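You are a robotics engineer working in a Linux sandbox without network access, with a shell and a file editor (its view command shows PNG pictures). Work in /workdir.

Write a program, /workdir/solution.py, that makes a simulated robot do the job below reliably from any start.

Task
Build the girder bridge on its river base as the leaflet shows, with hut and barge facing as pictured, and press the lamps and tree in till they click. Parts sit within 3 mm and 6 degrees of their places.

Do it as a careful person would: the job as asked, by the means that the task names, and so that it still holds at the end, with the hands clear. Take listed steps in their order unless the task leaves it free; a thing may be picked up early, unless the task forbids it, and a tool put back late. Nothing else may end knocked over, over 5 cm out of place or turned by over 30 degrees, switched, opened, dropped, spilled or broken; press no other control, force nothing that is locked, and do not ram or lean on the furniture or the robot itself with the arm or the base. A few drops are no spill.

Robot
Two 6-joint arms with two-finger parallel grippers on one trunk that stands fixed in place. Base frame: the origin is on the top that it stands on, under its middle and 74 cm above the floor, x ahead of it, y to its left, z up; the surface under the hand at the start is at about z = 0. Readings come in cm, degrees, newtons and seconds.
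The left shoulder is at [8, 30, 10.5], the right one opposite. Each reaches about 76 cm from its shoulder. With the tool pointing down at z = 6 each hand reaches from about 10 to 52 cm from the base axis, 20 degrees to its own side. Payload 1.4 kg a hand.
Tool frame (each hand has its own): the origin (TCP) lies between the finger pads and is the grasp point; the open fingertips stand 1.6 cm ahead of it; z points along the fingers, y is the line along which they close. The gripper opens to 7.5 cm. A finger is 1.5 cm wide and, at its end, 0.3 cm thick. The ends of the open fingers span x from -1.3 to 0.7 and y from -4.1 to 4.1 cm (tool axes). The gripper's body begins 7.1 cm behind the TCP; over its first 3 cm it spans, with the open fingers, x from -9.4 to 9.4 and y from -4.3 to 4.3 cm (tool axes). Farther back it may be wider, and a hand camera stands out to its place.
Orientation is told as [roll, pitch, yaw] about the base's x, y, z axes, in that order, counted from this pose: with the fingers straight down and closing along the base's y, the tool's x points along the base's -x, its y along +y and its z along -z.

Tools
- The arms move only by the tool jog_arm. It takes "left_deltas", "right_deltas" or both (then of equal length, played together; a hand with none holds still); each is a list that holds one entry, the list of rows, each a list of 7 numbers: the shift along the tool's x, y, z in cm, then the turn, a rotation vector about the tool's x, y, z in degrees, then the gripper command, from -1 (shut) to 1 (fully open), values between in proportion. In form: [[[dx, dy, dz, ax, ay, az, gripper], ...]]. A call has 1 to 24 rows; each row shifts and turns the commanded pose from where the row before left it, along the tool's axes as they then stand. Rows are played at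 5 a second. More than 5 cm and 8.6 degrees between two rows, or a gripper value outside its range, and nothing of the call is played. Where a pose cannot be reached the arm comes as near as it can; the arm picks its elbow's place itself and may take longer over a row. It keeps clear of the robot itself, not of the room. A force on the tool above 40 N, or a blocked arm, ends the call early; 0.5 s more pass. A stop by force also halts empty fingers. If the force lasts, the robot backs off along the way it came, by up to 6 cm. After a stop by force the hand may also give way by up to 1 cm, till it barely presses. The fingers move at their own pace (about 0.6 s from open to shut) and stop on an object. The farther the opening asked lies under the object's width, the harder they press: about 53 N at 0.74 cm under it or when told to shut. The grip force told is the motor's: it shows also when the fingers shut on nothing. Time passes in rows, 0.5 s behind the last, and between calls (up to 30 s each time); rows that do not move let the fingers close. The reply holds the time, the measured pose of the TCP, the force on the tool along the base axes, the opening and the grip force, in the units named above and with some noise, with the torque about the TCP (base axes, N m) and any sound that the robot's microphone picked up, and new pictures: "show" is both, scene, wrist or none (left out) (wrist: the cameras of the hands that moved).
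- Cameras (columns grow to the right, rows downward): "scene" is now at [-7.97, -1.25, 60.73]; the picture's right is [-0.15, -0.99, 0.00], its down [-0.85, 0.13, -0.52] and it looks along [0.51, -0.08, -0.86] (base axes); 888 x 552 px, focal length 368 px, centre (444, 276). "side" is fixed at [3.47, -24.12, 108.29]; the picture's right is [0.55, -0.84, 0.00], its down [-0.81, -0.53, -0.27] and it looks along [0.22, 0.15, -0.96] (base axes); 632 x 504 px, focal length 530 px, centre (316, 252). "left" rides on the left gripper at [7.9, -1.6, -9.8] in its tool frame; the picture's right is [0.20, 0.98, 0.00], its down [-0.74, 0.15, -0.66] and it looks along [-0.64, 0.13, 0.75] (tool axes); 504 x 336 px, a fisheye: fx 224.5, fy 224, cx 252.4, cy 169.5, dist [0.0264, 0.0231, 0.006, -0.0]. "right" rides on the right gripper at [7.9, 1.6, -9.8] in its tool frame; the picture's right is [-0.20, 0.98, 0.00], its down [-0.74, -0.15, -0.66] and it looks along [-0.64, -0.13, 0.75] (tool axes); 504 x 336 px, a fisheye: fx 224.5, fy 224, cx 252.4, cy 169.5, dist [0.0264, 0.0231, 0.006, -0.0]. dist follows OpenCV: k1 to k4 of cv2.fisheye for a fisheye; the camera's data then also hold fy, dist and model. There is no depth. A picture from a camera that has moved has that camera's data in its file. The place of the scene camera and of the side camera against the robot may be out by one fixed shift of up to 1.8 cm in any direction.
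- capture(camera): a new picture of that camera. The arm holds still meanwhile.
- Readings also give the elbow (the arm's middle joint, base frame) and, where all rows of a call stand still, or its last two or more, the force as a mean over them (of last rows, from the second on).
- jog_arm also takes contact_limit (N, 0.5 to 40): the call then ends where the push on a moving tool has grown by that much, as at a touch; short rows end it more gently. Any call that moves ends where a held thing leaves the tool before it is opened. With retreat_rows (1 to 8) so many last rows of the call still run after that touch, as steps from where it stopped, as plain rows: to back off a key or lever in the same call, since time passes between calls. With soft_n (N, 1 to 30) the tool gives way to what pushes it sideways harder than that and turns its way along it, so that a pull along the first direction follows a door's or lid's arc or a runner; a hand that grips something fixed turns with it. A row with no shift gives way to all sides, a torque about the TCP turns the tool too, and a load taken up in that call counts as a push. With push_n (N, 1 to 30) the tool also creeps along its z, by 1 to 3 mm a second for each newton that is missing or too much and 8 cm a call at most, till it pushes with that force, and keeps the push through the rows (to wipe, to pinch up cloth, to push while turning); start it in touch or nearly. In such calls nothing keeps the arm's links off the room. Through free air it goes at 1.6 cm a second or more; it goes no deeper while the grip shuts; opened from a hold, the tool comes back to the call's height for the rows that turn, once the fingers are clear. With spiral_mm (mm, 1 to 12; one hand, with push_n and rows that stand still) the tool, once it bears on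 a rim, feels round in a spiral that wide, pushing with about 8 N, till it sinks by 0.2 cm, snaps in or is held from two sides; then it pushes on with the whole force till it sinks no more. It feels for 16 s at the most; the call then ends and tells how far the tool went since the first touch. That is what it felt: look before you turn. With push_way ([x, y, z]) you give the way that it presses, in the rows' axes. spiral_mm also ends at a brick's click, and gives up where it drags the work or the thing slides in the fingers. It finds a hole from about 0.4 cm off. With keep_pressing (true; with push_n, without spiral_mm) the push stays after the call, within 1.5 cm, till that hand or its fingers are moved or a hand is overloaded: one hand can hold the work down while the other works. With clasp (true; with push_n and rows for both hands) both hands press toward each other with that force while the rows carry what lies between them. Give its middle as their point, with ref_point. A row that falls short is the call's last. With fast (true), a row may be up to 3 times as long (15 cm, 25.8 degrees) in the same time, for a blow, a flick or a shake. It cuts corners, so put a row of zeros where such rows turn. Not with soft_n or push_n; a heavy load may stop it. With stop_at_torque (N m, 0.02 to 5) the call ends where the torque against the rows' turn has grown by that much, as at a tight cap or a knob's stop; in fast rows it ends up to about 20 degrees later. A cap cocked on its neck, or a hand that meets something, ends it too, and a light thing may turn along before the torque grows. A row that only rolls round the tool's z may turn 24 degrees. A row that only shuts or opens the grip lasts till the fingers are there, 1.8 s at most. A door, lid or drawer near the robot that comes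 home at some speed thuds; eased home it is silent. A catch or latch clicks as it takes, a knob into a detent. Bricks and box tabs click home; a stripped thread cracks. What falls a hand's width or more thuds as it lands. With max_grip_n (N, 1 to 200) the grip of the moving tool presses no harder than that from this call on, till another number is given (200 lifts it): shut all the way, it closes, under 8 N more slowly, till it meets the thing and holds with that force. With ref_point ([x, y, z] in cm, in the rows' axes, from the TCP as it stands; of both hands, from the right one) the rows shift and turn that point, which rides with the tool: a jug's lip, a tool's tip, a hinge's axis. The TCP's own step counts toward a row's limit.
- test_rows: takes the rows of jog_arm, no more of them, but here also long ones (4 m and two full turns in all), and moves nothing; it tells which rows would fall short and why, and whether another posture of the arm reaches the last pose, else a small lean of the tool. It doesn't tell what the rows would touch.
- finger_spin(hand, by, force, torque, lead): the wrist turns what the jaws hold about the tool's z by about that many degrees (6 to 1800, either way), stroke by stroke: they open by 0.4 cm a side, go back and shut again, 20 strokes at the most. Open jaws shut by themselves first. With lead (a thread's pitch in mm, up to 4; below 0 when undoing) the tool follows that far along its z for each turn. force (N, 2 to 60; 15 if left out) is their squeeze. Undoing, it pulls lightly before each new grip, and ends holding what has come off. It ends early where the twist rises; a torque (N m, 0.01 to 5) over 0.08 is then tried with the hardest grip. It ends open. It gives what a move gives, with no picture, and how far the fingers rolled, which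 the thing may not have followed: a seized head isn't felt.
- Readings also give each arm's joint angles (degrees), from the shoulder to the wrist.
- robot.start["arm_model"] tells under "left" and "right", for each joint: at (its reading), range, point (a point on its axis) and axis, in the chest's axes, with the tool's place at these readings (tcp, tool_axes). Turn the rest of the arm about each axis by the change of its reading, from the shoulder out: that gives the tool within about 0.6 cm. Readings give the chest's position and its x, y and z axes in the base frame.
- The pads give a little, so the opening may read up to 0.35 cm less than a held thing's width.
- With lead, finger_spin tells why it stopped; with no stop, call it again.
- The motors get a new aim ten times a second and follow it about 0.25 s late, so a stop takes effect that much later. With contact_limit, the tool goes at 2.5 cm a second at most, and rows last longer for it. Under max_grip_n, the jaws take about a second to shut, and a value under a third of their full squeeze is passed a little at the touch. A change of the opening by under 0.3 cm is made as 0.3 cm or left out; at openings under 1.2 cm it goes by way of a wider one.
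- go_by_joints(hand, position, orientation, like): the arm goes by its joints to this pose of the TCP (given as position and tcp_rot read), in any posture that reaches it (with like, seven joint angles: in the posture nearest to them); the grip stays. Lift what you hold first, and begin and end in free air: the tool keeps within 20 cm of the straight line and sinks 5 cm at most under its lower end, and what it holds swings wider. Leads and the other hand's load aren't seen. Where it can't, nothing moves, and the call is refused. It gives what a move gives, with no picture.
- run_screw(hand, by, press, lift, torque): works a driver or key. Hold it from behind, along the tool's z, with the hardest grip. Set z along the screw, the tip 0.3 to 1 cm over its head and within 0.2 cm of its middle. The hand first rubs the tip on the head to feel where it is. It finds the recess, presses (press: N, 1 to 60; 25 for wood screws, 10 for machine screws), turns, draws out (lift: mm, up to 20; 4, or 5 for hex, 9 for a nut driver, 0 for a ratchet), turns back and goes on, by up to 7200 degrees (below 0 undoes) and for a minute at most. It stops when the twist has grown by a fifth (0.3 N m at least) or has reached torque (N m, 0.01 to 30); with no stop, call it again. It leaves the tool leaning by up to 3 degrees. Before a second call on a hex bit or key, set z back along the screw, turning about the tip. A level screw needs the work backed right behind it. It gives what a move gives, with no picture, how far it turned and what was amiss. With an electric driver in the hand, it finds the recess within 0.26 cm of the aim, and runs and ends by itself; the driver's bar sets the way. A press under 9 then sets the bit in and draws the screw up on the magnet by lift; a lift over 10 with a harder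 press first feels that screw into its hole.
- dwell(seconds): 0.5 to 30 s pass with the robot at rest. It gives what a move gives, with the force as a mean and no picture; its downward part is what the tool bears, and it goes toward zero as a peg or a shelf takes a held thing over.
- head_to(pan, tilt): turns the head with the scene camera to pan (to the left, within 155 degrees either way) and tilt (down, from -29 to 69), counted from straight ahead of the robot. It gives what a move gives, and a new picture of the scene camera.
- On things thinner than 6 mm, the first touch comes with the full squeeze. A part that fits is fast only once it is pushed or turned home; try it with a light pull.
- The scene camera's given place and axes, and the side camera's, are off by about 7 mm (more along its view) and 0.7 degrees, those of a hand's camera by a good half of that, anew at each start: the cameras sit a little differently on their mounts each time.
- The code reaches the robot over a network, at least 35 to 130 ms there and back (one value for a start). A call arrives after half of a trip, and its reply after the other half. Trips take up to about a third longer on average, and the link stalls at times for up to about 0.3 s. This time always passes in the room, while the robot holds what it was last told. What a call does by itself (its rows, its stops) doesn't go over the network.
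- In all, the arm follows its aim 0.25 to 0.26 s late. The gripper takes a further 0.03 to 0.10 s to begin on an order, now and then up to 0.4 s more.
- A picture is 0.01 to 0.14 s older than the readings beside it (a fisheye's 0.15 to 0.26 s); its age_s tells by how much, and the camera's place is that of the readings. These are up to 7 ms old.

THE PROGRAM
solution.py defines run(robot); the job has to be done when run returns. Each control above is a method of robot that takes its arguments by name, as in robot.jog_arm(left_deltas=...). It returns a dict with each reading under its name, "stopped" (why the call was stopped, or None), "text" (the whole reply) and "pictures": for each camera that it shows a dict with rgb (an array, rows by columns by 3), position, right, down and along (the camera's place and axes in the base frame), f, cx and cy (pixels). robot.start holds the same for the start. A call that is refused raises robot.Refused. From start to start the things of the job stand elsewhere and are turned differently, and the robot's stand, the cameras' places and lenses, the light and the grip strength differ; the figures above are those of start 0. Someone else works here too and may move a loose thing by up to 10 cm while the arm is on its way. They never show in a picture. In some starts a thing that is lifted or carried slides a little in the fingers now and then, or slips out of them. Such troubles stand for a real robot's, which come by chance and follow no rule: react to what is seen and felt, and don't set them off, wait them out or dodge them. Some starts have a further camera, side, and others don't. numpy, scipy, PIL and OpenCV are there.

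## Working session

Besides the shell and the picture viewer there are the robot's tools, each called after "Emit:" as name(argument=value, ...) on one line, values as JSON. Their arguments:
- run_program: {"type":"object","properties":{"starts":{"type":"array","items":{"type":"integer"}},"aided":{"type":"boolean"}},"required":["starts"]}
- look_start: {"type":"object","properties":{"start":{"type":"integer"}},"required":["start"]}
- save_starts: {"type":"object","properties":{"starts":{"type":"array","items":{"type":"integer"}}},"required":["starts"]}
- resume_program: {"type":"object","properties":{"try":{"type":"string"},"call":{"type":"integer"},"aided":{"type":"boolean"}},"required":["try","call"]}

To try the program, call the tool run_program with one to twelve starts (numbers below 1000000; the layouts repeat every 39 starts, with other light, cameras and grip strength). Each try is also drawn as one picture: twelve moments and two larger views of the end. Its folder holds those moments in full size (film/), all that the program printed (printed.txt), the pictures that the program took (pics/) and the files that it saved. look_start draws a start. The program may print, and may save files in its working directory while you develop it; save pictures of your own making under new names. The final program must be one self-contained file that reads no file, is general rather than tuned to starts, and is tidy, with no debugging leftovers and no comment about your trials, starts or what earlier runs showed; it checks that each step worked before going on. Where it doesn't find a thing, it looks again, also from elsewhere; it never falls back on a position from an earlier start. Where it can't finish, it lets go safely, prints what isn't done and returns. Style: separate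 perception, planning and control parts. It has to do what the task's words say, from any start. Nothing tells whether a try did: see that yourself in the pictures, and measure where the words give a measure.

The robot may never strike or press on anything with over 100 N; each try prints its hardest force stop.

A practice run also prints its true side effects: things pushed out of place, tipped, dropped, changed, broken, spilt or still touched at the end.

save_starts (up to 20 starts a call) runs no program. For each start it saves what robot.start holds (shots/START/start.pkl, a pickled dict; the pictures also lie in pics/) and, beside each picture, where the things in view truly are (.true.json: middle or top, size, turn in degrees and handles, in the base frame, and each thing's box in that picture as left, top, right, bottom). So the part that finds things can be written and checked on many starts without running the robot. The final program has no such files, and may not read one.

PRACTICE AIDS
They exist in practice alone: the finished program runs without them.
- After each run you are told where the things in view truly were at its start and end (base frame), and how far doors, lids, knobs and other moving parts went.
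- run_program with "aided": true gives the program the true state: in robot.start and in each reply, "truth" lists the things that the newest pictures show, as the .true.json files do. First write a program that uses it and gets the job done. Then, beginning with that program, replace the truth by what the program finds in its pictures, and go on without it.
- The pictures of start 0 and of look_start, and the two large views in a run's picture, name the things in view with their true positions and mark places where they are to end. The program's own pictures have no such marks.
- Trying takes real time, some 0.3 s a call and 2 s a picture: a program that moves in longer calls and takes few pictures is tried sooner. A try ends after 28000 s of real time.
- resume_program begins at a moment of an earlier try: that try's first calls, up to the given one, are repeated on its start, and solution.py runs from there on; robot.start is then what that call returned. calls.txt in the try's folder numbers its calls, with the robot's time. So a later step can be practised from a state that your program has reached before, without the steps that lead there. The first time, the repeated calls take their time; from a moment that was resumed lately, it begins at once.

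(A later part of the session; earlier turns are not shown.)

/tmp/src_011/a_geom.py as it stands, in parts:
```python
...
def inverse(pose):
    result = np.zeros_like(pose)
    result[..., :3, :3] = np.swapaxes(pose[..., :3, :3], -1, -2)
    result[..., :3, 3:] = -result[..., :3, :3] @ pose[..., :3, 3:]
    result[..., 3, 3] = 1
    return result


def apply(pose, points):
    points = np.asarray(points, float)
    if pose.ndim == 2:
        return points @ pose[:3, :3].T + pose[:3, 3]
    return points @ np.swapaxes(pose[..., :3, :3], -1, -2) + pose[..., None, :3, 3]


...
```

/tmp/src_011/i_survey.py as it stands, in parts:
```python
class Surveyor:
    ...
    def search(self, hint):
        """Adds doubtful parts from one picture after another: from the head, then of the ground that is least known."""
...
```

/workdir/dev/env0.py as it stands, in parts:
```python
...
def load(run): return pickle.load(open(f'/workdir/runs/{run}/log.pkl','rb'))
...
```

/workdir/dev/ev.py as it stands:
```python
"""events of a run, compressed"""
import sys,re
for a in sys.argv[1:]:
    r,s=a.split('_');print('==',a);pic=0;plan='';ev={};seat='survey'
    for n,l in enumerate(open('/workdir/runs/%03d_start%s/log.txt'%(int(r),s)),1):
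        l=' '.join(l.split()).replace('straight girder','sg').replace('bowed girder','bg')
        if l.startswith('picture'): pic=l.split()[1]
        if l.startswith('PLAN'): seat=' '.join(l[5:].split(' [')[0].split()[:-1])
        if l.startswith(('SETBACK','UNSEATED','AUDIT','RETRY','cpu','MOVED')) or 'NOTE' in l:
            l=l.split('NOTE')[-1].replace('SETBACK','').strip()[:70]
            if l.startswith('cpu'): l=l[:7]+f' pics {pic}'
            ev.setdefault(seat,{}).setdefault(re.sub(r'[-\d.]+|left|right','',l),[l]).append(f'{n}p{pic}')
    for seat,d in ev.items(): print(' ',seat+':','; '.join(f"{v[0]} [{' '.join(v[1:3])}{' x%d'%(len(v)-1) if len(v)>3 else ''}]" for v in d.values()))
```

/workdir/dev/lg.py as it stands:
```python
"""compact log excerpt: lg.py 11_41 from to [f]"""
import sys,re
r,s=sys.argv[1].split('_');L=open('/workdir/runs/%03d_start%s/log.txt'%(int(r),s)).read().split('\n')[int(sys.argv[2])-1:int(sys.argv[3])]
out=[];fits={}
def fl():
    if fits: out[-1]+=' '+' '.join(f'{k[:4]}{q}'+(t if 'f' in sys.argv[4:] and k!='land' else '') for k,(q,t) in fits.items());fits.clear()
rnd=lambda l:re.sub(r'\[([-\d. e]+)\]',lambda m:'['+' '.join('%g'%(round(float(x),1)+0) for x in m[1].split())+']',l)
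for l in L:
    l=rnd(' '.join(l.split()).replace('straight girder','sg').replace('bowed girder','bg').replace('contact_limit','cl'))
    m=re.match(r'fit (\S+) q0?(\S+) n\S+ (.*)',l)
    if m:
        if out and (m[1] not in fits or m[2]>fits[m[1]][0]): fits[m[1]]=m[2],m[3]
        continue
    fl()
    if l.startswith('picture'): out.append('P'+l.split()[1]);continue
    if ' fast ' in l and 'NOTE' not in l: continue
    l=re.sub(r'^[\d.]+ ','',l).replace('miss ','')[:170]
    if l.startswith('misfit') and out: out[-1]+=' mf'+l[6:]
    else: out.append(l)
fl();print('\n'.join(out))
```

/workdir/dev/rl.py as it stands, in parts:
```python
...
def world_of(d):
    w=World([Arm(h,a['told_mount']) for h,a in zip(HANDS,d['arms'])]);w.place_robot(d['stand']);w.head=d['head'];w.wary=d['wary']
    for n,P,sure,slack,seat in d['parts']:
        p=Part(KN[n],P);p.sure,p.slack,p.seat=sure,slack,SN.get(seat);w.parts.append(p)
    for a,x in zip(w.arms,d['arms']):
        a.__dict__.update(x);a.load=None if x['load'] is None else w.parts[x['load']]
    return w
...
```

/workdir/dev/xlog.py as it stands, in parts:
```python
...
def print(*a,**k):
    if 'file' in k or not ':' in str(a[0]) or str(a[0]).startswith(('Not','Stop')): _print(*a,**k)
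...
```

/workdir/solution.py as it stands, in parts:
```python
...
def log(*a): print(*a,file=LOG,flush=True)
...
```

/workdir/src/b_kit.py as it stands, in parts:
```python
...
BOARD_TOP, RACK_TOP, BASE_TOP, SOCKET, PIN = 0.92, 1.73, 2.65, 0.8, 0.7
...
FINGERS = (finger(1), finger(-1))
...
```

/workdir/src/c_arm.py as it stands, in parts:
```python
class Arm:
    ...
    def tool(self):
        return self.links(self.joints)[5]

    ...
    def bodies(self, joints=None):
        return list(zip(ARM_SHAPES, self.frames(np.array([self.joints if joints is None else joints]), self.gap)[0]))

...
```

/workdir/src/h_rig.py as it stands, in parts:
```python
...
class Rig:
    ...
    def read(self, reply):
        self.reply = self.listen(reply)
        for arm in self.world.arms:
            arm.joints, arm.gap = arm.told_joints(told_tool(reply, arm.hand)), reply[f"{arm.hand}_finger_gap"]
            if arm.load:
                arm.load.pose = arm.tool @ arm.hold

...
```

Emit:
run_program(starts=[83,80,99,92,88,42,46,48,50,57])

```text
start 83: the program ran to its end; ended at 1469 s after 719 calls; force stops 0; side effects: none; picture: runs/012_start83/film.png
truly, at the start (base frame, cm): stone abutment middle [51.4, -1.5, 5.3], turned -81.0 degrees; pier footing middle [36.5, -0.1, 2.2], turned 64.0 degrees; brick pier middle [17.4, -19.4, 1.2], turned -10.0 degrees; stone abutment middle [33.5, -11.5, 5.3], turned -122.0 degrees; pier footing middle [44.6, -20.4, 1.3], turned 47.0 degrees; brick pier middle [48.0, -10.5, 3.8], turned -111.0 degrees; track deck middle [7.1, 51.2, 0.7], turned 99.0 degrees; straight girder middle [25.7, 60.2, 2.5], turned -90.0 degrees; straight girder middle [37.1, 60.2, 2.5], turned -90.0 degrees; track deck middle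 [24.9, 40.6, 1.6], turned 33.0 degrees; bowed girder middle [29.5, 60.2, 3.1], turned -90.0 degrees; bowed girder middle [40.9, 60.2, 3.1], turned -90.0 degrees; track deck middle [21.7, -5.0, 1.6], turned 168.0 degrees; straight girder middle [33.3, 60.2, 2.5], turned -90.0 degrees; straight girder middle [44.7, 60.2, 2.5], turned -90.0 degrees; lineside hut middle [27.9, 28.3, 3.0], turned 103.0 degrees
truly, at the end (base frame, cm): stone abutment middle [44.9, 7.7, 6.3], turned 90.0 degrees; pier footing middle [44.8, 30.5, 3.2], turned -90.0 degrees; brick pier middle [44.8, 19.5, 6.6], turned 90.0 degrees; stone abutment middle [44.9, 42.3, 6.3], turned -90.0 degrees; pier footing middle [44.8, 19.5, 3.2], turned 90.0 degrees; brick pier middle [44.9, 30.5, 6.6], turned -90.0 degrees; track deck middle [44.9, 24.9, 9.3], turned 90.0 degrees; straight girder middle [42.5, 35.9, 10.4], turned 90.0 degrees; straight girder middle [47.2, 35.9, 10.4], turned 90.0 degrees; track deck middle [44.9, 14.0, 9.3], turned 90.0 degrees; bowed girder middle [47.2, 24.9, 11.0], turned -90.0 degrees; bowed girder middle [42.5, 25.0, 11.0], turned 90.0 degrees; track deck middle [44.9, 35.9, 9.3], turned -90.0 degrees; straight girder middle [47.2, 14.0, 10.4], turned -90.0 degrees; straight girder middle [42.5, 14.0, 10.4], turned 90.0 degrees; lineside hut middle [37.6, 41.5, 4.0], turned -90.0 degrees
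Not done: barge

start 80: the program ran to its end; ended at 1240 s after 648 calls; force stops 0; side effects: none; picture: runs/012_start80/film.png
truly, at the start (base frame, cm): stone abutment middle [41.5, 9.1, 5.3], turned 20.0 degrees; pier footing middle [22.4, -11.5, 1.3], turned 57.0 degrees; brick pier middle [15.1, 10.1, 2.9], turned 176.0 degrees; stone abutment middle [42.2, -10.5, 4.8], turned -168.0 degrees; pier footing middle [25.0, 8.0, 2.2], turned -13.0 degrees; brick pier middle [19.0, -2.2, 3.4], turned 79.0 degrees; track deck middle [5.3, 55.9, 0.7], turned 115.0 degrees; straight girder middle [25.7, 70.2, 2.5], turned -90.0 degrees; straight girder middle [37.1, 70.2, 2.5], turned -90.0 degrees; track deck middle [18.4, 50.2, 1.3], turned 165.0 degrees; bowed girder middle [29.5, 70.2, 3.1], turned -90.0 degrees; bowed girder middle [40.9, 70.2, 3.1], turned -90.0 degrees; track deck middle [23.9, 19.3, 1.6], turned 26.0 degrees; straight girder middle [33.3, 70.2, 2.5], turned -90.0 degrees; straight girder middle [44.7, 70.2, 2.5], turned -90.0 degrees; lineside hut middle [15.2, 41.0, 2.1], turned 140.0 degrees
truly, at the end (base frame, cm): stone abutment middle [44.8, 17.7, 6.3], turned 90.0 degrees; pier footing middle [44.8, 40.5, 3.2], turned -89.0 degrees; brick pier middle [44.8, 40.5, 6.6], turned -89.0 degrees; stone abutment middle [44.8, 52.3, 6.3], turned -90.0 degrees; pier footing middle [44.9, 29.5, 3.2], turned 90.0 degrees; brick pier middle [44.8, 29.5, 6.6], turned 90.0 degrees; track deck middle [44.8, 35.0, 9.3], turned -90.0 degrees; straight girder middle [47.2, 46.0, 10.4], turned 90.0 degrees; straight girder middle [47.2, 23.9, 10.4], turned 90.0 degrees; track deck middle [44.8, 46.0, 9.3], turned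 90.0 degrees; bowed girder middle [47.2, 35.0, 11.0], turned -90.0 degrees; bowed girder middle [42.5, 35.0, 11.0], turned -90.0 degrees; track deck middle [44.8, 24.0, 9.3], turned 90.0 degrees; straight girder middle [42.5, 46.0, 10.4], turned -90.0 degrees; straight girder middle [42.5, 24.0, 10.4], turned -90.0 degrees; lineside hut middle [37.5, 51.5, 4.0], turned -90.0 degrees
The bridge is built.

start 99: the program ran to its end; ended at 2218 s after 1143 calls; force stops 0; side effects: none; picture: runs/012_start99/film.png
truly, at the start (base frame, cm): stone abutment middle [60.5, -39.9, 4.4], turned 138.0 degrees; pier footing middle [28.7, -42.1, 2.2], turned 9.0 degrees; brick pier middle [18.2, -49.6, 2.9], turned 174.0 degrees; stone abutment middle [28.0, -60.4, 2.6], turned 88.0 degrees; pier footing middle [41.4, -54.5, 1.8], turned -171.0 degrees; brick pier middle [24.3, -50.7, 3.8], turned 22.0 degrees; track deck middle [18.3, 6.1, 1.3], turned 39.0 degrees; straight girder middle [25.7, 25.2, 2.5], turned -90.0 degrees; straight girder middle [37.1, 25.2, 2.5], turned -90.0 degrees; track deck middle [26.4, -7.6, 1.6], turned 25.0 degrees; bowed girder middle [29.5, 25.2, 3.1], turned -90.0 degrees; bowed girder middle [40.9, 25.2, 3.1], turned -90.0 degrees; track deck middle [24.6, -29.5, 1.6], turned -45.0 degrees; straight girder middle [33.3, 25.2, 2.5], turned -90.0 degrees; straight girder middle [44.7, 25.2, 2.5], turned -90.0 degrees; lineside hut middle [44.1, 38.2, 2.1], turned -60.0 degrees
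truly, at the end (base frame, cm): stone abutment middle [44.9, 7.3, 6.3], turned -90.0 degrees; pier footing middle [45.0, -15.5, 3.2], turned 90.0 degrees; brick pier middle [45.0, -15.5, 6.6], turned -90.0 degrees; stone abutment middle [44.9, -27.3, 6.3], turned 90.0 degrees; pier footing middle [44.9, -4.5, 3.2], turned -89.0 degrees; brick pier middle [44.9, -4.5, 6.6], turned 91.0 degrees; track deck middle [44.9, -10.1, 9.3], turned -89.0 degrees; straight girder middle [47.2, 1.0, 10.4], turned -90.0 degrees; straight girder middle [42.6, -21.0, 10.4], turned -90.0 degrees; track deck middle [44.9, 1.0, 9.3], turned -90.0 degrees; bowed girder middle [47.3, -10.0, 11.0], turned -89.0 degrees; bowed girder middle [42.6, -10.1, 11.0], turned -89.0 degrees; track deck middle [45.0, -21.0, 9.3], turned -90.0 degrees; straight girder middle [47.4, -21.0, 10.4], turned -90.0 degrees; straight girder middle [42.5, 0.9, 10.4], turned 90.0 degrees; lineside hut middle [37.6, 6.4, 4.0], turned -90.0 degrees
The bridge is built.

start 92: the program ran to its end; ended at 1649 s after 844 calls; force stops 0; side effects: none; picture: runs/012_start92/film.png
truly, at the start (base frame, cm): stone abutment middle [26.5, -43.5, 5.3], turned 72.0 degrees; pier footing middle [18.2, -50.6, 1.3], turned 23.0 degrees; brick pier middle [35.2, -61.4, 2.9], turned 133.0 degrees; stone abutment middle [39.2, -52.0, 5.3], turned 112.0 degrees; pier footing middle [53.3, -56.6, 1.9], turned 53.0 degrees; brick pier middle [14.2, -34.7, 2.9], turned -62.0 degrees; track deck middle [13.4, -3.1, 0.7], turned -24.0 degrees; straight girder middle [25.7, 20.2, 2.5], turned -90.0 degrees; straight girder middle [37.1, 20.2, 2.5], turned -90.0 degrees; track deck middle [27.3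, -13.1, 1.6], turned -117.0 degrees; bowed girder middle [29.5, 20.2, 3.1], turned -90.0 degrees; bowed girder middle [40.9, 20.2, 3.1], turned -90.0 degrees; track deck middle [23.0, -32.3, 1.6], turned 99.0 degrees; straight girder middle [33.3, 20.2, 2.5], turned -90.0 degrees; straight girder middle [44.7, 20.2, 2.5], turned -90.0 degrees; lineside hut middle [28.6, 4.8, 3.0], turned 147.0 degrees
truly, at the end (base frame, cm): stone abutment middle [45.0, -32.2, 6.3], turned 90.0 degrees; pier footing middle [44.9, -9.4, 3.2], turned 90.0 degrees; brick pier middle [44.9, -9.3, 6.6], turned 90.0 degrees; stone abutment middle [44.8, 2.4, 6.3], turned -90.0 degrees; pier footing middle [45.0, -20.4, 3.2], turned 90.0 degrees; brick pier middle [44.9, -20.3, 6.6], turned -90.0 degrees; track deck middle [44.9, -14.8, 9.3], turned -90.0 degrees; straight girder middle [42.5, -3.9, 10.4], turned -90.0 degrees; straight girder middle [47.2, -3.9, 10.4], turned -90.0 degrees; track deck middle [44.9, -25.8, 9.3], turned 90.0 degrees; bowed girder middle [47.2, -14.7, 11.0], turned -90.0 degrees; bowed girder middle [42.5, -14.8, 11.0], turned -90.0 degrees; track deck middle [44.9, -3.9, 9.3], turned 90.0 degrees; straight girder middle [47.2, -25.7, 10.4], turned 90.0 degrees; straight girder middle [42.6, -25.8, 10.4], turned -90.0 degrees; lineside hut middle [37.5, 1.6, 4.0], turned -90.0 degrees
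Not done: right lamp

start 88: the program ran to its end; ended at 1551 s after 812 calls; force stops 0; side effects: none; picture: runs/012_start88/film.png
truly, at the start (base frame, cm): stone abutment middle [57.8, -22.3, 2.2], turned -11.0 degrees; pier footing middle [27.7, -13.9, 2.2], turned -23.0 degrees; brick pier middle [56.8, -29.4, 2.9], turned -147.0 degrees; stone abutment middle [35.2, -44.4, 2.5], turned 100.0 degrees; pier footing middle [19.4, -41.4, 1.3], turned 177.0 degrees; brick pier middle [40.2, -39.5, 3.3], turned -164.0 degrees; track deck middle [23.3, 21.1, 1.6], turned -141.0 degrees; straight girder middle [25.7, 40.2, 2.5], turned -90.0 degrees; straight girder middle [37.1, 40.2, 2.5], turned -90.0 degrees; track deck middle [26.9, -3.7, 1.6], turned -178.0 degrees; bowed girder middle [29.5, 40.2, 3.1], turned -90.0 degrees; bowed girder middle [40.9, 40.2, 3.1], turned -90.0 degrees; track deck middle [20.9, -23.7, 1.5], turned -23.0 degrees; straight girder middle [33.3, 40.2, 2.5], turned -90.0 degrees; straight girder middle [44.7, 40.2, 2.5], turned -90.0 degrees; lineside hut middle [55.1, 32.8, 2.1], turned -141.0 degrees
truly, at the end (base frame, cm): stone abutment middle [44.8, 22.3, 6.3], turned -90.0 degrees; pier footing middle [44.9, 10.5, 3.2], turned 90.0 degrees; brick pier middle [44.9, -0.5, 6.6], turned -90.0 degrees; stone abutment middle [44.9, -12.3, 6.3], turned 90.0 degrees; pier footing middle [44.9, -0.5, 3.2], turned -90.0 degrees; brick pier middle [44.9, 10.5, 6.6], turned -90.0 degrees; track deck middle [44.9, 5.0, 9.3], turned 90.0 degrees; straight girder middle [47.3, -5.9, 10.4], turned 90.0 degrees; straight girder middle [47.2, 16.0, 10.4], turned -89.0 degrees; track deck middle [44.9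, 16.0, 9.3], turned -90.0 degrees; bowed girder middle [42.6, 4.9, 11.0], turned 90.0 degrees; bowed girder middle [47.2, 5.0, 11.0], turned 91.0 degrees; track deck middle [44.9, -6.0, 9.4], turned -90.0 degrees; straight girder middle [42.5, 15.9, 10.4], turned -90.0 degrees; straight girder middle [42.6, -5.9, 10.4], turned 90.0 degrees; lineside hut middle [37.6, 21.5, 4.0], turned -90.0 degrees
The bridge is built.

start 42: the program ran to its end; ended at 1156 s after 606 calls; force stops 0; side effects: none; picture: runs/012_start42/film.png
truly, at the start (base frame, cm): stone abutment middle [39.1, -2.3, 5.3], turned 108.0 degrees; pier footing middle [23.8, 4.0, 2.2], turned 18.0 degrees; brick pier middle [49.1, 0.6, 3.3], turned -104.0 degrees; stone abutment middle [34.6, -15.1, 4.4], turned 89.0 degrees; pier footing middle [25.2, -15.1, 1.3], turned -72.0 degrees; brick pier middle [16.8, -7.9, 3.8], turned 140.0 degrees; track deck middle [7.1, 47.3, 0.7], turned -5.0 degrees; straight girder middle [20.7, 65.2, 2.5], turned -90.0 degrees; straight girder middle [32.1, 65.2, 2.5], turned -90.0 degrees; track deck middle [20.9, 31.1, 1.6], turned -54.0 degrees; bowed girder middle [24.5, 65.2, 3.1], turned -90.0 degrees; bowed girder middle [35.9, 65.2, 3.1], turned -90.0 degrees; track deck middle [14.5, 8.1, 1.3], turned 78.0 degrees; straight girder middle [28.3, 65.2, 2.5], turned -90.0 degrees; straight girder middle [39.7, 65.2, 2.5], turned -90.0 degrees; lineside hut middle [37.2, 53.0, 3.0], turned -14.0 degrees
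truly, at the end (base frame, cm): stone abutment middle [39.8, 47.4, 6.3], turned -90.0 degrees; pier footing middle [39.9, 35.6, 3.2], turned 91.0 degrees; brick pier middle [39.8, 24.5, 6.6], turned -90.0 degrees; stone abutment middle [39.8, 12.8, 6.3], turned 90.0 degrees; pier footing middle [39.9, 24.5, 3.2], turned 90.0 degrees; brick pier middle [39.9, 35.6, 6.6], turned -89.0 degrees; track deck middle [39.8, 19.1, 9.3], turned 90.0 degrees; straight girder middle [42.2, 41.2, 10.4], turned 90.0 degrees; straight girder middle [42.2, 19.0, 10.4], turned 90.0 degrees; track deck middle [39.8, 30.1, 9.3], turned -90.0 degrees; bowed girder middle [42.2, 30.1, 11.0], turned -90.0 degrees; bowed girder middle [37.5, 30.1, 11.0], turned -90.0 degrees; track deck middle [39.8, 41.1, 9.3], turned 90.0 degrees; straight girder middle [37.5, 41.1, 10.4], turned 90.0 degrees; straight girder middle [37.5, 19.0, 10.4], turned 90.0 degrees; lineside hut middle [32.5, 46.5, 4.0], turned -90.0 degrees
The bridge is built.

start 46: the program ran to its end; ended at 1280 s after 680 calls; force stops 0; side effects: none; picture: runs/012_start46/film.png
truly, at the start (base frame, cm): stone abutment middle [45.7, -25.2, 5.3], turned 85.0 degrees; pier footing middle [37.7, -30.2, 2.2], turned -33.0 degrees; brick pier middle [16.5, -10.3, 2.9], turned -153.0 degrees; stone abutment middle [54.9, -33.7, 4.9], turned -59.0 degrees; pier footing middle [33.8, -38.9, 1.9], turned 30.0 degrees; track deck middle [19.2, 28.9, 1.2], turned -93.0 degrees; straight girder middle [25.7, 40.2, 2.5], turned -90.0 degrees; straight girder middle [37.1, 40.2, 2.5], turned -90.0 degrees; track deck middle [24.6, 8.7, 1.6], turned 12.0 degrees; bowed girder middle [29.5, 40.2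, 3.1], turned -90.0 degrees; bowed girder middle [40.9, 40.2, 3.1], turned -90.0 degrees; track deck middle [19.9, -21.5, 1.4], turned -5.0 degrees; straight girder middle [33.3, 40.2, 2.5], turned -90.0 degrees; straight girder middle [44.7, 40.2, 2.5], turned -90.0 degrees; lineside hut middle [61.6, 32.0, 2.1], turned -137.0 degrees; coal barge middle [49.6, 36.9, 2.4], turned -141.0 degrees
truly, at the end (base frame, cm): stone abutment middle [44.9, 22.3, 6.3], turned -90.0 degrees; pier footing middle [44.8, -0.5, 3.2], turned -90.0 degrees; brick pier middle [44.9, 10.5, 6.6], turned -89.0 degrees; stone abutment middle [44.9, -12.3, 6.3], turned 90.0 degrees; pier footing middle [44.9, 10.5, 3.2], turned 91.0 degrees; brick pier middle [44.8, -0.6, 6.6], turned 90.0 degrees; track deck middle [44.9, 4.9, 9.3], turned 90.0 degrees; straight girder middle [47.2, 16.0, 10.4], turned -90.0 degrees; straight girder middle [42.5, 15.9, 10.4], turned 90.0 degrees; track deck middle [44.9, 16.0, 9.3], turned 90.0 degrees; bowed girder middle [47.3, 4.8, 11.0], turned -90.0 degrees; bowed girder middle [42.6, 4.9, 11.0], turned -91.0 degrees; track deck middle [44.9, -6.1, 9.3], turned -90.0 degrees; straight girder middle [47.2, -6.0, 10.4], turned 90.0 degrees; straight girder middle [42.5, -6.1, 10.4], turned -90.0 degrees; lineside hut middle [37.6, 21.5, 4.0], turned -91.0 degrees
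The bridge is built.

start 48: the program ran to its end; ended at 849 s after 449 calls; force stops 0; side effects: none; picture: runs/012_start48/film.png
truly, at the start (base frame, cm): stone abutment middle [55.8, -38.6, 4.7], turned 122.0 degrees; pier footing middle [30.5, -27.6, 2.2], turned 166.0 degrees; brick pier middle [24.9, -34.5, 3.8], turned 89.0 degrees; stone abutment middle [43.9, -51.2, 5.3], turned 179.0 degrees; pier footing middle [31.8, -45.2, 2.2], turned -10.0 degrees; brick pier middle [17.6, -26.3, 1.2], turned -26.0 degrees; track deck middle [26.7, 5.0, 1.6], turned -87.0 degrees; straight girder middle [25.7, 25.2, 2.5], turned -90.0 degrees; straight girder middle [37.1, 25.2, 2.5], turned -90.0 degrees; track deck middle [26.7, -10.0, 1.6], turned -90.0 degrees; bowed girder middle [29.5, 25.2, 3.1], turned -90.0 degrees; bowed girder middle [40.9, 25.2, 3.1], turned -90.0 degrees; track deck middle [19.8, -40.6, 1.4], turned -1.0 degrees; straight girder middle [33.3, 25.2, 2.5], turned -90.0 degrees; straight girder middle [44.7, 25.2, 2.5], turned -90.0 degrees; lineside hut middle [13.8, 8.3, 2.1], turned -153.0 degrees
truly, at the end (base frame, cm): stone abutment middle [44.8, -27.3, 6.3], turned 90.0 degrees; pier footing middle [44.8, -15.5, 3.2], turned -90.0 degrees; brick pier middle [44.9, -4.5, 6.6], turned 89.0 degrees; stone abutment middle [44.8, 7.3, 6.3], turned -90.0 degrees; pier footing middle [44.8, -4.5, 3.2], turned 90.0 degrees; brick pier middle [61.6, -32.7, 1.4], turned -22.0 degrees; track deck middle [26.7, 5.0, 1.6], turned -87.0 degrees; straight girder middle [25.7, 25.2, 2.5], turned -90.0 degrees; straight girder middle [47.3, 1.1, 10.4], turned -89.0 degrees; track deck middle [26.7, -10.0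, 1.6], turned -90.0 degrees; bowed girder middle [29.5, 25.2, 3.1], turned -90.0 degrees; bowed girder middle [40.9, 25.2, 3.1], turned -90.0 degrees; track deck middle [44.9, 1.1, 9.3], turned -90.0 degrees; straight girder middle [42.5, 1.1, 10.4], turned 91.0 degrees; straight girder middle [44.7, 25.2, 2.5], turned -90.0 degrees; lineside hut middle [37.5, 6.5, 4.0], turned -91.0 degrees
Not done: right pier, middle deck, right deck, rear right straight girder, front right straight girder, rear middle bowed girder, front middle bowed girder

start 50: the program ran to its end; ended at 1452 s after 730 calls; force stops 0; side effects: none; picture: runs/012_start50/film.png
truly, at the start (base frame, cm): stone abutment middle [33.7, -22.4, 5.3], turned 33.0 degrees; pier footing middle [17.0, -36.2, 1.3], turned 178.0 degrees; brick pier middle [24.4, -26.3, 3.8], turned -18.0 degrees; stone abutment middle [50.9, -40.6, 4.8], turned -16.0 degrees; pier footing middle [36.1, -40.1, 1.3], turned 90.0 degrees; brick pier middle [17.4, -12.6, 1.2], turned 163.0 degrees; track deck middle [29.7, 11.1, 1.6], turned 87.0 degrees; straight girder middle [25.7, 40.2, 2.5], turned -90.0 degrees; straight girder middle [37.1, 40.2, 2.5], turned -90.0 degrees; track deck middle [16.4, 12.1, 1.2], turned -156.0 degrees; bowed girder middle [29.5, 40.2, 3.1], turned -90.0 degrees; bowed girder middle [40.9, 40.2, 3.1], turned -90.0 degrees; track deck middle [26.4, -2.8, 1.6], turned 138.0 degrees; straight girder middle [33.3, 40.2, 2.5], turned -90.0 degrees; straight girder middle [44.7, 40.2, 2.5], turned -90.0 degrees; lineside hut middle [64.3, 32.9, 2.1], turned 151.0 degrees
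truly, at the end (base frame, cm): stone abutment middle [44.8, 22.3, 6.3], turned -90.0 degrees; pier footing middle [44.8, -0.5, 3.2], turned 89.0 degrees; brick pier middle [44.8, 10.4, 6.6], turned 90.0 degrees; stone abutment middle [44.8, -12.3, 6.3], turned 90.0 degrees; pier footing middle [44.8, 10.5, 3.2], turned 90.0 degrees; brick pier middle [44.9, -0.5, 6.6], turned -91.0 degrees; track deck middle [44.8, 4.9, 9.3], turned -90.0 degrees; straight girder middle [42.5, 15.9, 10.4], turned -90.0 degrees; straight girder middle [47.2, -6.1, 10.4], turned 90.0 degrees; track deck middle [44.8, 15.9, 9.3], turned -90.0 degrees; bowed girder middle [42.5, 5.0, 11.0], turned 90.0 degrees; bowed girder middle [47.2, 4.9, 11.0], turned 90.0 degrees; track deck middle [44.8, -6.0, 9.3], turned 90.0 degrees; straight girder middle [47.2, 15.9, 10.4], turned -90.0 degrees; straight girder middle [42.4, -6.0, 10.4], turned 90.0 degrees; lineside hut middle [37.5, 21.5, 4.0], turned -89.0 degrees
The bridge is built.

start 57: the program ran to its end; ended at 1236 s after 664 calls; force stops 0; side effects: none; picture: runs/012_start57/film.png
truly, at the start (base frame, cm): stone abutment middle [50.7, -40.4, 5.3], turned -101.0 degrees; pier footing middle [28.1, -49.6, 2.2], turned 16.0 degrees; brick pier middle [12.6, -43.8, 1.2], turned 155.0 degrees; stone abutment middle [34.4, -41.2, 5.3], turned -176.0 degrees; pier footing middle [29.5, -27.9, 2.2], turned -153.0 degrees; brick pier middle [15.8, -55.2, 2.9], turned -43.0 degrees; track deck middle [10.0, -3.6, 0.7], turned 79.0 degrees; straight girder middle [25.7, 20.2, 2.5], turned -90.0 degrees; straight girder middle [37.1, 20.2, 2.5], turned -90.0 degrees; track deck middle [27.4, -19.7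, 1.6], turned -178.0 degrees; bowed girder middle [29.5, 20.2, 3.1], turned -90.0 degrees; bowed girder middle [40.9, 20.2, 3.1], turned -90.0 degrees; track deck middle [22.3, -30.3, 1.6], turned 85.0 degrees; straight girder middle [33.3, 20.2, 2.5], turned -90.0 degrees; straight girder middle [44.7, 20.2, 2.5], turned -90.0 degrees; lineside hut middle [29.0, -0.4, 3.0], turned -17.0 degrees
truly, at the end (base frame, cm): stone abutment middle [44.9, 2.4, 6.3], turned -90.0 degrees; pier footing middle [44.8, -20.4, 3.2], turned 90.0 degrees; brick pier middle [44.8, -20.4, 6.6], turned 90.0 degrees; stone abutment middle [44.8, -32.2, 6.3], turned 90.0 degrees; pier footing middle [44.8, -9.4, 3.2], turned -90.0 degrees; brick pier middle [44.8, -9.4, 6.6], turned 90.0 degrees; track deck middle [44.9, -4.0, 9.3], turned -90.0 degrees; straight girder middle [47.2, -4.0, 10.4], turned -91.0 degrees; straight girder middle [47.1, -25.9, 10.4], turned -90.0 degrees; track deck middle [44.8, -15.0, 9.3], turned 90.0 degrees; bowed girder middle [47.2, -14.9, 11.0], turned -90.0 degrees; bowed girder middle [42.5, -15.0, 11.0], turned -90.0 degrees; track deck middle [44.8, -25.9, 9.3], turned 90.0 degrees; straight girder middle [42.5, -4.0, 10.4], turned -90.0 degrees; straight girder middle [42.4, -25.8, 10.4], turned -90.0 degrees; lineside hut middle [37.6, 1.5, 4.0], turned -90.0 degrees
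The bridge is built.
```

```bash
cd /workdir/dev; awk 'NR%12==2' /tmp/mem.txt | head -9 | tr '\n' ';'; echo; for s in 83 80 99 92 88 42 46 48 50 57; do python ev.py 12_$s | grep -v "^ *\(left lamp\|right lamp\|tree\): heard: snap \[[0-9p]*\]$" | cut -c1-420; done
```

```text
07:57:40 328 3656 1 25640 python3.13 0.58;08:03:42 1693 2291 21 185664 python3.13 3.07;08:09:42 1739 2245 21 196260 python3.13 0.99;08:15:43 1801 2182 21 217516 python3.13 1.59;08:21:44 1811 2173 21 217520 python3.13 0.72;08:27:45 1644 2340 19 217520 python3.13 0.30;08:33:45 1634 2350 19 217520 python3.13 0.53;08:39:46 1111 2873 12 217520 python3.13 0.25;08:45:47 792 3192 7 217520 python3.13 0.13;
== 12_83
  left footing: the footing is not where it was [311p51]
  front middle bg: UNSEATED front middle bg [1549p202]
  None: there is no way to bring the part there [1603p211 1612p213 x5]
  tree: heard: snap [1893p252]; cpu 225 pics 256 [1945p256]
== 12_80
  front right sg: the sg does not go in [1248p154]
  hut: the hut is not where it was [1580p194]; UNSEATED hut [1660p207]
  tree: heard: snap [1842p231]; cpu 161 pics 236 [1904p236]
== 12_99
  right abutment: the abutment has slid in the fingers [536p79]
  left deck: the deck is not where it was [726p108]
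  rear left sg: the sg does not go in [1241p162 1455p186 x3]; the sg is not clearly seen in the hand [1744p218]
  front right sg: the sg is not clearly seen in the hand [2203p263]
  rear middle bg: a pose is out of reach [2282p272]
  front middle bg: UNSEATED front middle bg [2476p292]
  tree: heard: pop [3233p349]; the tree does not go in [3514p364 4017p391]; a pose is out of reach [4124p397]; the tree has slid in the fingers [4180p402]; heard: snap [4269p413]; cpu 333 pics 418 [4329p418]
== 12_92
  front middle bg: the bg does not go in [1461p175]
  hut: the fingers have not closed well on the hut [1606p194]; UNSEATED hut [1678p203]
  left lamp: heard: snap [1778p212 1815p213 x4]; heard: pop [1780p212 1888p217 x3]; the lamp is not clearly seen in the hand [2148p232 2187p236 x8]; there is no way to bring the part there [2760p280 2774p283 x6]
  tree: heard: snap [2875p301]; UNSEATED front left sg [2894p303]; cpu 243 pics 306 [2942p306]
== 12_88
  left footing: the footing is not clearly seen in the hand [199p25 234p27]; stopped in row 7 (left hand): the force on the tool changed by as much [252p28]
  right footing: the footing is not where it was [339p40]
  None: the deck has slid in the fingers [397p48]; the deck has left the fingers [403p49]; stopped in row 8 (right hand): the held thing left the tool; the comma [404p49]
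  rear right sg: the sg does not go in [1570p187]
  tree: heard: snap [2335p282]; UNSEATED front middle bg [2374p285]; UNSEATED hut [2393p286]; cpu 186 pics 287 [2407p287]
== 12_42
  right footing: the footing has slid in the fingers [284p38]
  left pier: the pier has slid in the fingers [546p69]
  tree: heard: snap [1558p213]; cpu 151 pics 219 [1622p219]
== 12_46
  left abutment: the abutment is not where it was [373p51]
  tree: heard: snap [1794p237]; cpu 157 pics 242 [1856p242]
== 12_48
  right pier: the pier has left the fingers [599p76]; heard: thud stopped in row 8 (right hand): the held thing left the too [600p76]; there is no way to bring the part there [627p81 636p83 x6]
  tree: heard: snap [1210p164]; cpu 132 pics 168 [1250p168]
== 12_50
  right footing: a pose is out of reach [254p37]
  front middle bg: UNSEATED front middle bg [1749p184]
  right lamp: the lamp is not where it was [2043p218 2072p222]; heard: snap [2174p231]
  tree: the tree has left the fingers [2206p236]; heard: thud stopped in row 17 (left hand): the held thing left the too [2207p236]; heard: snap [2337p247]; cpu 206 pics 252 [2408p252]
== 12_57
  left abutment: UNSEATED left abutment [402p47]
  left deck: the deck has left the fingers [751p87]; stopped in row 5 (right hand): the held thing left the tool; the comma [752p87]
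  tree: heard: snap [1926p228]; cpu 165 pics 233 [1990p233]
```

```bash
cd /workdir/dev; python lg.py 12_92 1760 1830 | cut -c1-150; echo ...; python lg.py 12_92 2085 2200 | cut -c1-150
```

```text
misfit [0.3 1.1 1.1] [0 -0.3 1.1] [0.3 -0.2 0]
l 1 push_n push_way [-0.7 2.5 -5.1] F [-5 -3 14] gap 1.25
l 2 push_n push_way [1.7 1.1 -1] F [-7 -2 18] gap 1.25
l 3 push_n push_way [2.6 1.2 -0.8] F [-8 -2 22] gap 1.25
l 3 push_n push_way [2.4 2.2 -2.3] F [-8 -3 26] gap 1.25 NOTE heard: snap
l 4 [3.7 -0.6 -4.6] F [-5 1 17] gap 1.25
l 3 [2 -0.7 -3.5] F [-2 0 11] gap 1.24 NOTE heard: pop
l 2 [0.7 -0.3 -2.7] F [-1 0 9] gap 1.25
l 2 [0.1 -0.1 -2.2] F [0 1 7] gap 1.25
l 1 [-0.8 -1.1 -1.4] F [2 -2 6] gap 1.25
l 2 [-2.2 1.3 -0.7] F [1 -2 8] gap 1.25
P213 land.50 lamp.27 grou.45 mf [2.5 0.1 0.3] [-2.2 -2.5 0.2] [1 -3.9 0]
l 1 push_n push_way [-0.7 3.4 -1.9] F [-2 0 14] gap 1.25
l 1 push_n push_way [0.9 0.3 -0.8] F [-3 -2 19] gap 1.25
l 2 push_n push_way [1.1 1.2 -1.2] F [-4 -1 23] gap 1.25
l 2 push_n push_way [0.8 1.5 -1.7] F [-5 -2 26] gap 1.25
l 2 push_n push_way [1.4 1.5 -5.2] F [-6 -2 30] gap 1.25
l 4 [3 -0.3 -2.9] F [-5 0 25] gap 1.25
l 3 [2.6 -1.6 -4.6] F [-2 -2 19] gap 1.25
l 3 [0.3 0 -4.8] F [-1 3 13] gap 1.25
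l 2 [0.2 -1.3 -2.9] F [1 0 12] gap 1.25
l 2 [-1.4 -0.4 -2.8] F [2 0 9] gap 1.25
l 2 [-0.9 0.1 -2.1] F [2 0 7] gap 1.25
l 4 cl [-3.6 -2.2 -13.4] F [3 6 -7] gap 1.25 NOTE heard: snap
l 8 [-12.2 -4.5 -9.2] F [-1 2 -7] gap 1.25
P214 land.33 lamp.31
...
misfit [2.3 12.7 12.8] [-0.5 -2.3 12.8] [-0.2 -0.4 0]
l 4 [-1 1.2 -1.5] F [0 -1 1] gap 1.25
P230 land.56 lamp.39 grou.48 mf [0.4 11 11] [-0.4 -0.4 11] [0.3 -0.3 0]
l 6 [-1.6 3 0.8] F [-1 0 4] gap 1.25
P231 land.54 lamp.28 grou.52 mf [0.9 0.4 0.5] [0.1 -0.9 0.4] [0 -0.6 0]
l 1 push_n push_way [-0.5 2.9 -3.2] F [-5 -3 14] gap 1.25
l 2 push_n push_way [1.9 0.9 -1.9] F [-7 -2 18] gap 1.25
l 3 push_n push_way [2.9 1.1 -0.7] F [-8 -3 23] gap 1.24
l 3 push_n push_way [2.7 2.8 -2.6] F [-9 -2 26] gap 1.24
l 3 push_n push_way [3 1.5 -5.1] F [-8 -3 30] gap 1.24 NOTE heard: snap
l 4 [4 -0.7 -2.3] F [-5 -1 24] gap 1.24
l 3 [2.8 -0.5 -4.7] F [-3 -1 16] gap 1.25
l 2 [0.8 0.4 -3.7] F [-1 1 12] gap 1.25 NOTE heard: pop
l 2 [0.1 -0.8 -2.5] F [1 -1 10] gap 1.25
l 2 [-1.5 -0.9 -2.3] F [0 3 8] gap 1.25
l 2 [0 -0.9 -1.7] F [2 -2 7] gap 1.25
l 2 [-1.7 0.5 -0.4] F [-1 3 9] gap 1.25
P232 land.55 lamp.18
SETBACK the lamp is not clearly seen in the hand
l 11 cl [-6.8 -1.9 -15.3] F [-2 3 -1] gap 1.25
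l 0 F [-1 2 -1] gap 1.25
P233 land.61 lamp.46
PLAN left lamp lamp [-5.1 10.7 9.4] t9 5.7 held l(t24 w1.4) t=1251
P234 land.58 lamp.45
l 11 [-1 2.3 0.8] F [-2 3 0] gap 1.25
P235 land.57 lamp.39 grou.49 mf [0.9 13.7 13.7] [-0.9 0.2 13.7] [0.1 -0.4 0]
l 7 [0.2 1.8 0.8] F [-1 -1 4] gap 1.25
P236 land.62 lamp.20
SETBACK the lamp is not clearly seen in the hand
l 10 cl [-1 1.1 -3.7] F [-1 1 -2] gap 1.25
l 0 F [0 0 -1] gap 1.25
P237 land.60 lamp.44
PLAN left lamp lamp [-4.8 11.2 10.2] t1 9.7 held l(t24 w1.4) t=1265
P238 land.64 lamp.44
```

```bash
cd /workdir/dev; python lg.py 12_92 1700 1760 f | cut -c1-170; python rl.py 12_92:207z,208z,212,212z,214,232z
```

```text
P206 land.50 grou.35[-0.3 0.4 0 0 0 -0.4] lamp.68[-2.5 0.1 -0.1 0.2 -0.4 0]
l 9 [-2.3 0.5 -0.9] F [-2 -2 4] gap 2.82
P207 land.58 grou.49[0.1 0 0.1 0 0 0] lamp.40[-2.3 -0.1 -0.1 -0.4 -0.4 0]
l 1 [-1.9 1.7 -0.9] F [0 -1 1] gap 2.83
l 1 [0.2 0.9 -0.8] F [-1 -2 1] gap 2.82
l 0 F [0 -1 1] gap 1.25
l 11 cl [-0.2 -1.1 -0.8] F [0 0 -1] gap 1.25
P208 land.50 lamp.49[-0.1 -0.6 -2.8 -0.5 0.8 0]
P209 land.61 lamp.46[-0.4 -0.7 -0.7 -0.3 0.4 0]
l 13 [-1.7 2.8 -1.2] F [0 -1 0] gap 1.25
P210 land.60 lamp.38[-0.5 -0.8 -0.5 -0.3 0.4 0] grou.53[-0.1 0 0.2 0 0 0] mf [2.5 11.3 11.3] [-2.5 0.2 11.3] [-0.3 -0.3 0]
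l 5 [-1.2 1.5 -1.7] F [0 -1 1] gap 1.25
P211 land.58 lamp.40[0 -0.6 -2.3 -0.3 0.6 0] grou.54[-0.1 -0.1 0.1 0 0 0] mf [0.1 11.3 11.3] [0 -0.1 11.3] [0 -0.2 0]
l 6 [-0.1 2.3 2.3] F [0 0 1] gap 1.25
P212 land.58 lamp.30[-0.1 -0.4 -0.2 0.1 -0.1 0]
```

View /workdir/v/a.png

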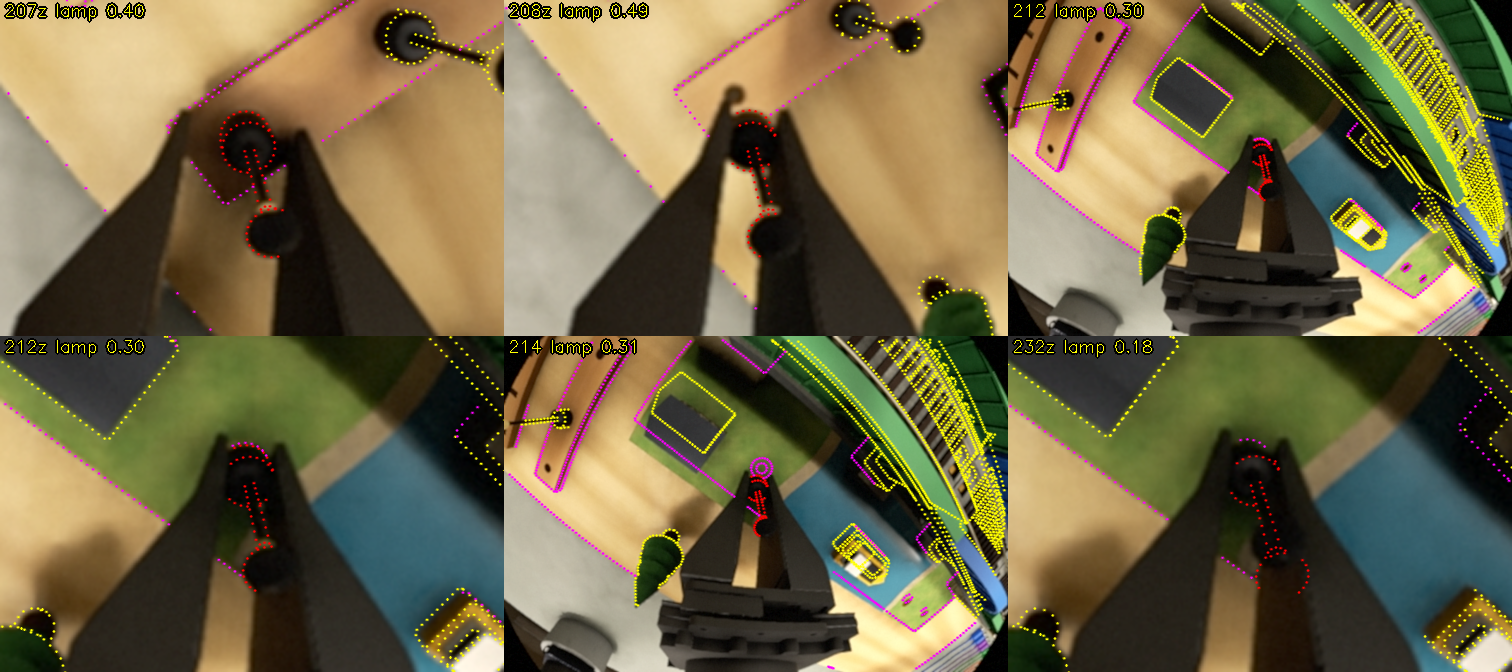

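```bash
cd /workdir/dev; cat > t61.py <<'E'
from rl import *
import re
for d in sorted(glob.glob('/workdir/runs/%s_start*'%sys.argv[1])):
    L=open(d+'/log.txt').read().split('\n');E=[];f=open(d+'/log.pkl','rb')
    while True:
        try: E.append(pickle.load(f)['world'])
        except Exception: break
    out=[];n=None;last=None
    for l in L:
        m=re.match(r'\s+picture (\d+)',l)
        if m: n=int(m[1])
        if 'misfit' in l: mf=re.findall(r'-?\d+\.?\d*',l)
        if 'push_n' in l and n!=last:
            last=n;w=world_of(E[n]);a=w.arms[l.split()[1]=='r'];k=a.load.kind
            P=np.vstack([apply(inverse(a.load.pose)@p,s.points) for s,p in a.bodies() if s in FINGERS])
            out.append('| %s c%.1f h%.1f t%.0f'%(k.name[0],10*(P[:,2].min()-PIN),float(mf[1]),np.degrees(np.arccos(-a.tool[2,2]))))
        if 'heard' in l and out and 'thud' not in l: out[-1]+=' %s%s'%(l.split('heard:')[1].strip()[0].upper(),re.search(r'F \[(.*?)\]',l)[1].split()[2].strip('.'))
    print(d[-2:],*out[:9])
E
python t61.py '01[12]'
```

```text
41
44
45 | l c3.8 h-0.1 t1 S15 | l c1.5 h2.0 t31 S14 | t c10.4 h1.2 t40 S21
49 | l c2.9 h0.1 t1 S15 | t c12.7 h3.2 t20 S15
52 | l c6.7 h3.3 t10 S15 | l c3.7 h1.4 t1 S14 | t c13.0 h3.8 t20 S14
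53 | l c3.2 h1.2 t10 S15 | l c3.1 h1.5 t21 S16 | t c-13.1 h2.8 t51 | t c-13.5 h3.1 t52 S15
56 | l c3.8 h1.3 t1 S15 | l c3.2 h1.3 t0 S16 | t c-13.5 h4.0 t50 S23
60 | l c4.5 h2.4 t1 S14 | l c0.3 h3.1 t22 S15 | t c11.6 h1.1 t50 P20 | t c11.7 h1.1 t53 S21
42 | l c4.3 h1.2 t1 S19 | l c4.8 h1.0 t0 S14 | t c15.0 h2.9 t21 S19
46 | l c3.4 h0.1 t0 S15 | l c3.6 h2.7 t12 S14 | t c14.3 h2.8 t32 S13
48 | l c3.7 h1.4 t0 S14 | l c3.8 h-0.0 t10 S14 | t c13.8 h2.7 t21 S14
50 | l c4.2 h-0.8 t1 S15 | l c2.4 h0.9 t11 S14 | t c-14.0 h1.6 t51 | t c-14.0 h1.6 t51 S19
57 | l c2.6 h0.0 t1 S14 | l c4.9 h0.9 t10 S15 | t c-11.2 h2.9 t49 S19
80 | l c2.9 h0.8 t1 S14 | l c4.3 h2.1 t1 S15 | t c14.2 h2.6 t11 S15
83 | l c3.5 h1.5 t2 S15 | l c3.7 h0.9 t1 S14 | t c11.1 h2.9 t21 S15
88 | l c2.9 h0.6 t1 S14 | l c3.8 h1.3 t11 S18 | t c10.3 h1.2 t20 S18
92 | l c3.3 h1.1 t20 S26 P11 | l c3.0 h0.1 t20 S-7 P1 | l c3.2 h0.4 t20 S30 P12 | l c2.6 h1.0 t25 | l c1.0 h1.5 t21 S14 | t c12.6 h1.9 t21 S15
99 | l c3.1 h0.1 t1 S15 | l c2.7 h-0.3 t10 S15 | t c12.4 h4.6 t49 P1 | t c12.5 h2.2 t64 | t c-12.1 h3.3 t50 | t c-12.5 h2.9 t50 S15
```

```bash
cd /workdir/dev; grep -n "PLAN\|SETBACK\|APPRAISE" ../runs/012_start92/log.txt | sed -n '/^22[0-9][0-9]/,$p' | cut -c1-120 | awk 'NR<26'; python lg.py 12_88 170 240 f | cut -c1-150;  python rl.py 12_88:22z,23z,24z,25z,26z,27z
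```

```text
2289:  SETBACK the lamp is not clearly seen in the hand
2307:PLAN left lamp lamp [-5.4 11.1  8.8] t6 13.8 held l(t24 w1.4) t=1316
2376:  SETBACK the lamp is not clearly seen in the hand
2394:PLAN left lamp lamp [-5.  10.8 10.5] t3 16.9 held l(t20 w1.4) t=1334
2427:  SETBACK the lamp is not clearly seen in the hand
2445:PLAN left lamp lamp [-4.9 11.1 10.6] t1 20.9 held l(t20 w1.4) t=1346
2478:  SETBACK the lamp is not clearly seen in the hand
2496:PLAN left lamp lamp [-4.9 11.2 10.3] t1 23.6 held l(t20 w1.4) t=1358
2513:  SETBACK the lamp is not clearly seen in the hand
2530:PLAN left lamp lamp [-4.7 11.2 10.8] t0 27.6 held l(t20 w1.4) t=1364
2601:  SETBACK the lamp is not clearly seen in the hand
2632:  APPRAISE 1 lam -> lamp [-25.3   9.9   0.6] t90 trust 0.28 lead 1.06
2646:  APPRAISE 1 lam -> lamp [-30.3   9.6   0.5] t89 trust 0.68 lead 63.96
2647:PLAN left lamp lamp [-11.   25.5   4.6] t0 5.9 r(t20 w1.4) r(t20 w1.4) t=1444
2760:  SETBACK there is no way to bring the part there
2769:  APPRAISE 1 lam -> lamp [-30.2   9.7   0.6] t92 trust 0.59 lead 3.66
2773:  APPRAISE 2 lam -> lamp [-30.2   9.7   0.6] t92 trust 0.59 lead 131.85
2774:  SETBACK there is no way to bring the part there
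2782:  APPRAISE 1 lam -> lamp [-30.3   9.7   0.5] t91 trust 0.62 lead 60.56
2783:  SETBACK there is no way to bring the part there
2791:  APPRAISE 1 lam -> lamp [-30.2   9.7   0.5] t91 trust 0.59 lead 60.75
2792:  SETBACK there is no way to bring the part there
2800:  APPRAISE 1 lam -> lamp [-30.1   9.8   0.4] t91 trust 0.63 lead 71.51
2801:  SETBACK there is no way to bring the part there
2809:  APPRAISE 1 lam -> lamp [-30.1   9.9   0.4] t92 trust 0.62 lead 73.55
l 5 [1.5 -1.7 0.9] F [0 0 0] gap 4.41
P23 land.70 foot.58[-0.7 -0.5 1.7 -0.2 0.2 0]
l 0 F [1 -1 1] gap 2.93
l 8 cl [-0.4 0.3 -0.2] F [-2 4 -2] gap 2.93
P24 land.72 foot.55[0.6 -0.4 0.5 -0.2 -0.2 -0.2]
P25 land.71 foot.25[0.8 -1.6 4.8 -7.6 -0.4 -0.1]
SETBACK the footing is not clearly seen in the hand
l 0 F [2 -2 4] gap 2.89
P26 land.72 foot.24[0.1 -2.3 3.2 -6.7 0.3 -1]
PLAN left footing footing [3.2 5 8.6] t2 6.5 held l(t10 w3.1) l(t0 w5.6) l(t0 w5.6) t=239
P27 land.73 foot.28[-1.2 3.2 0.3 -0.1 4.2 -0.2]
SETBACK the footing is not clearly seen in the hand
l 0 F [1 -3 0] gap 2.89
P28 land.72 foot.26[0.7 1.9 -0.7 -0.7 0.2 -0.1]
```

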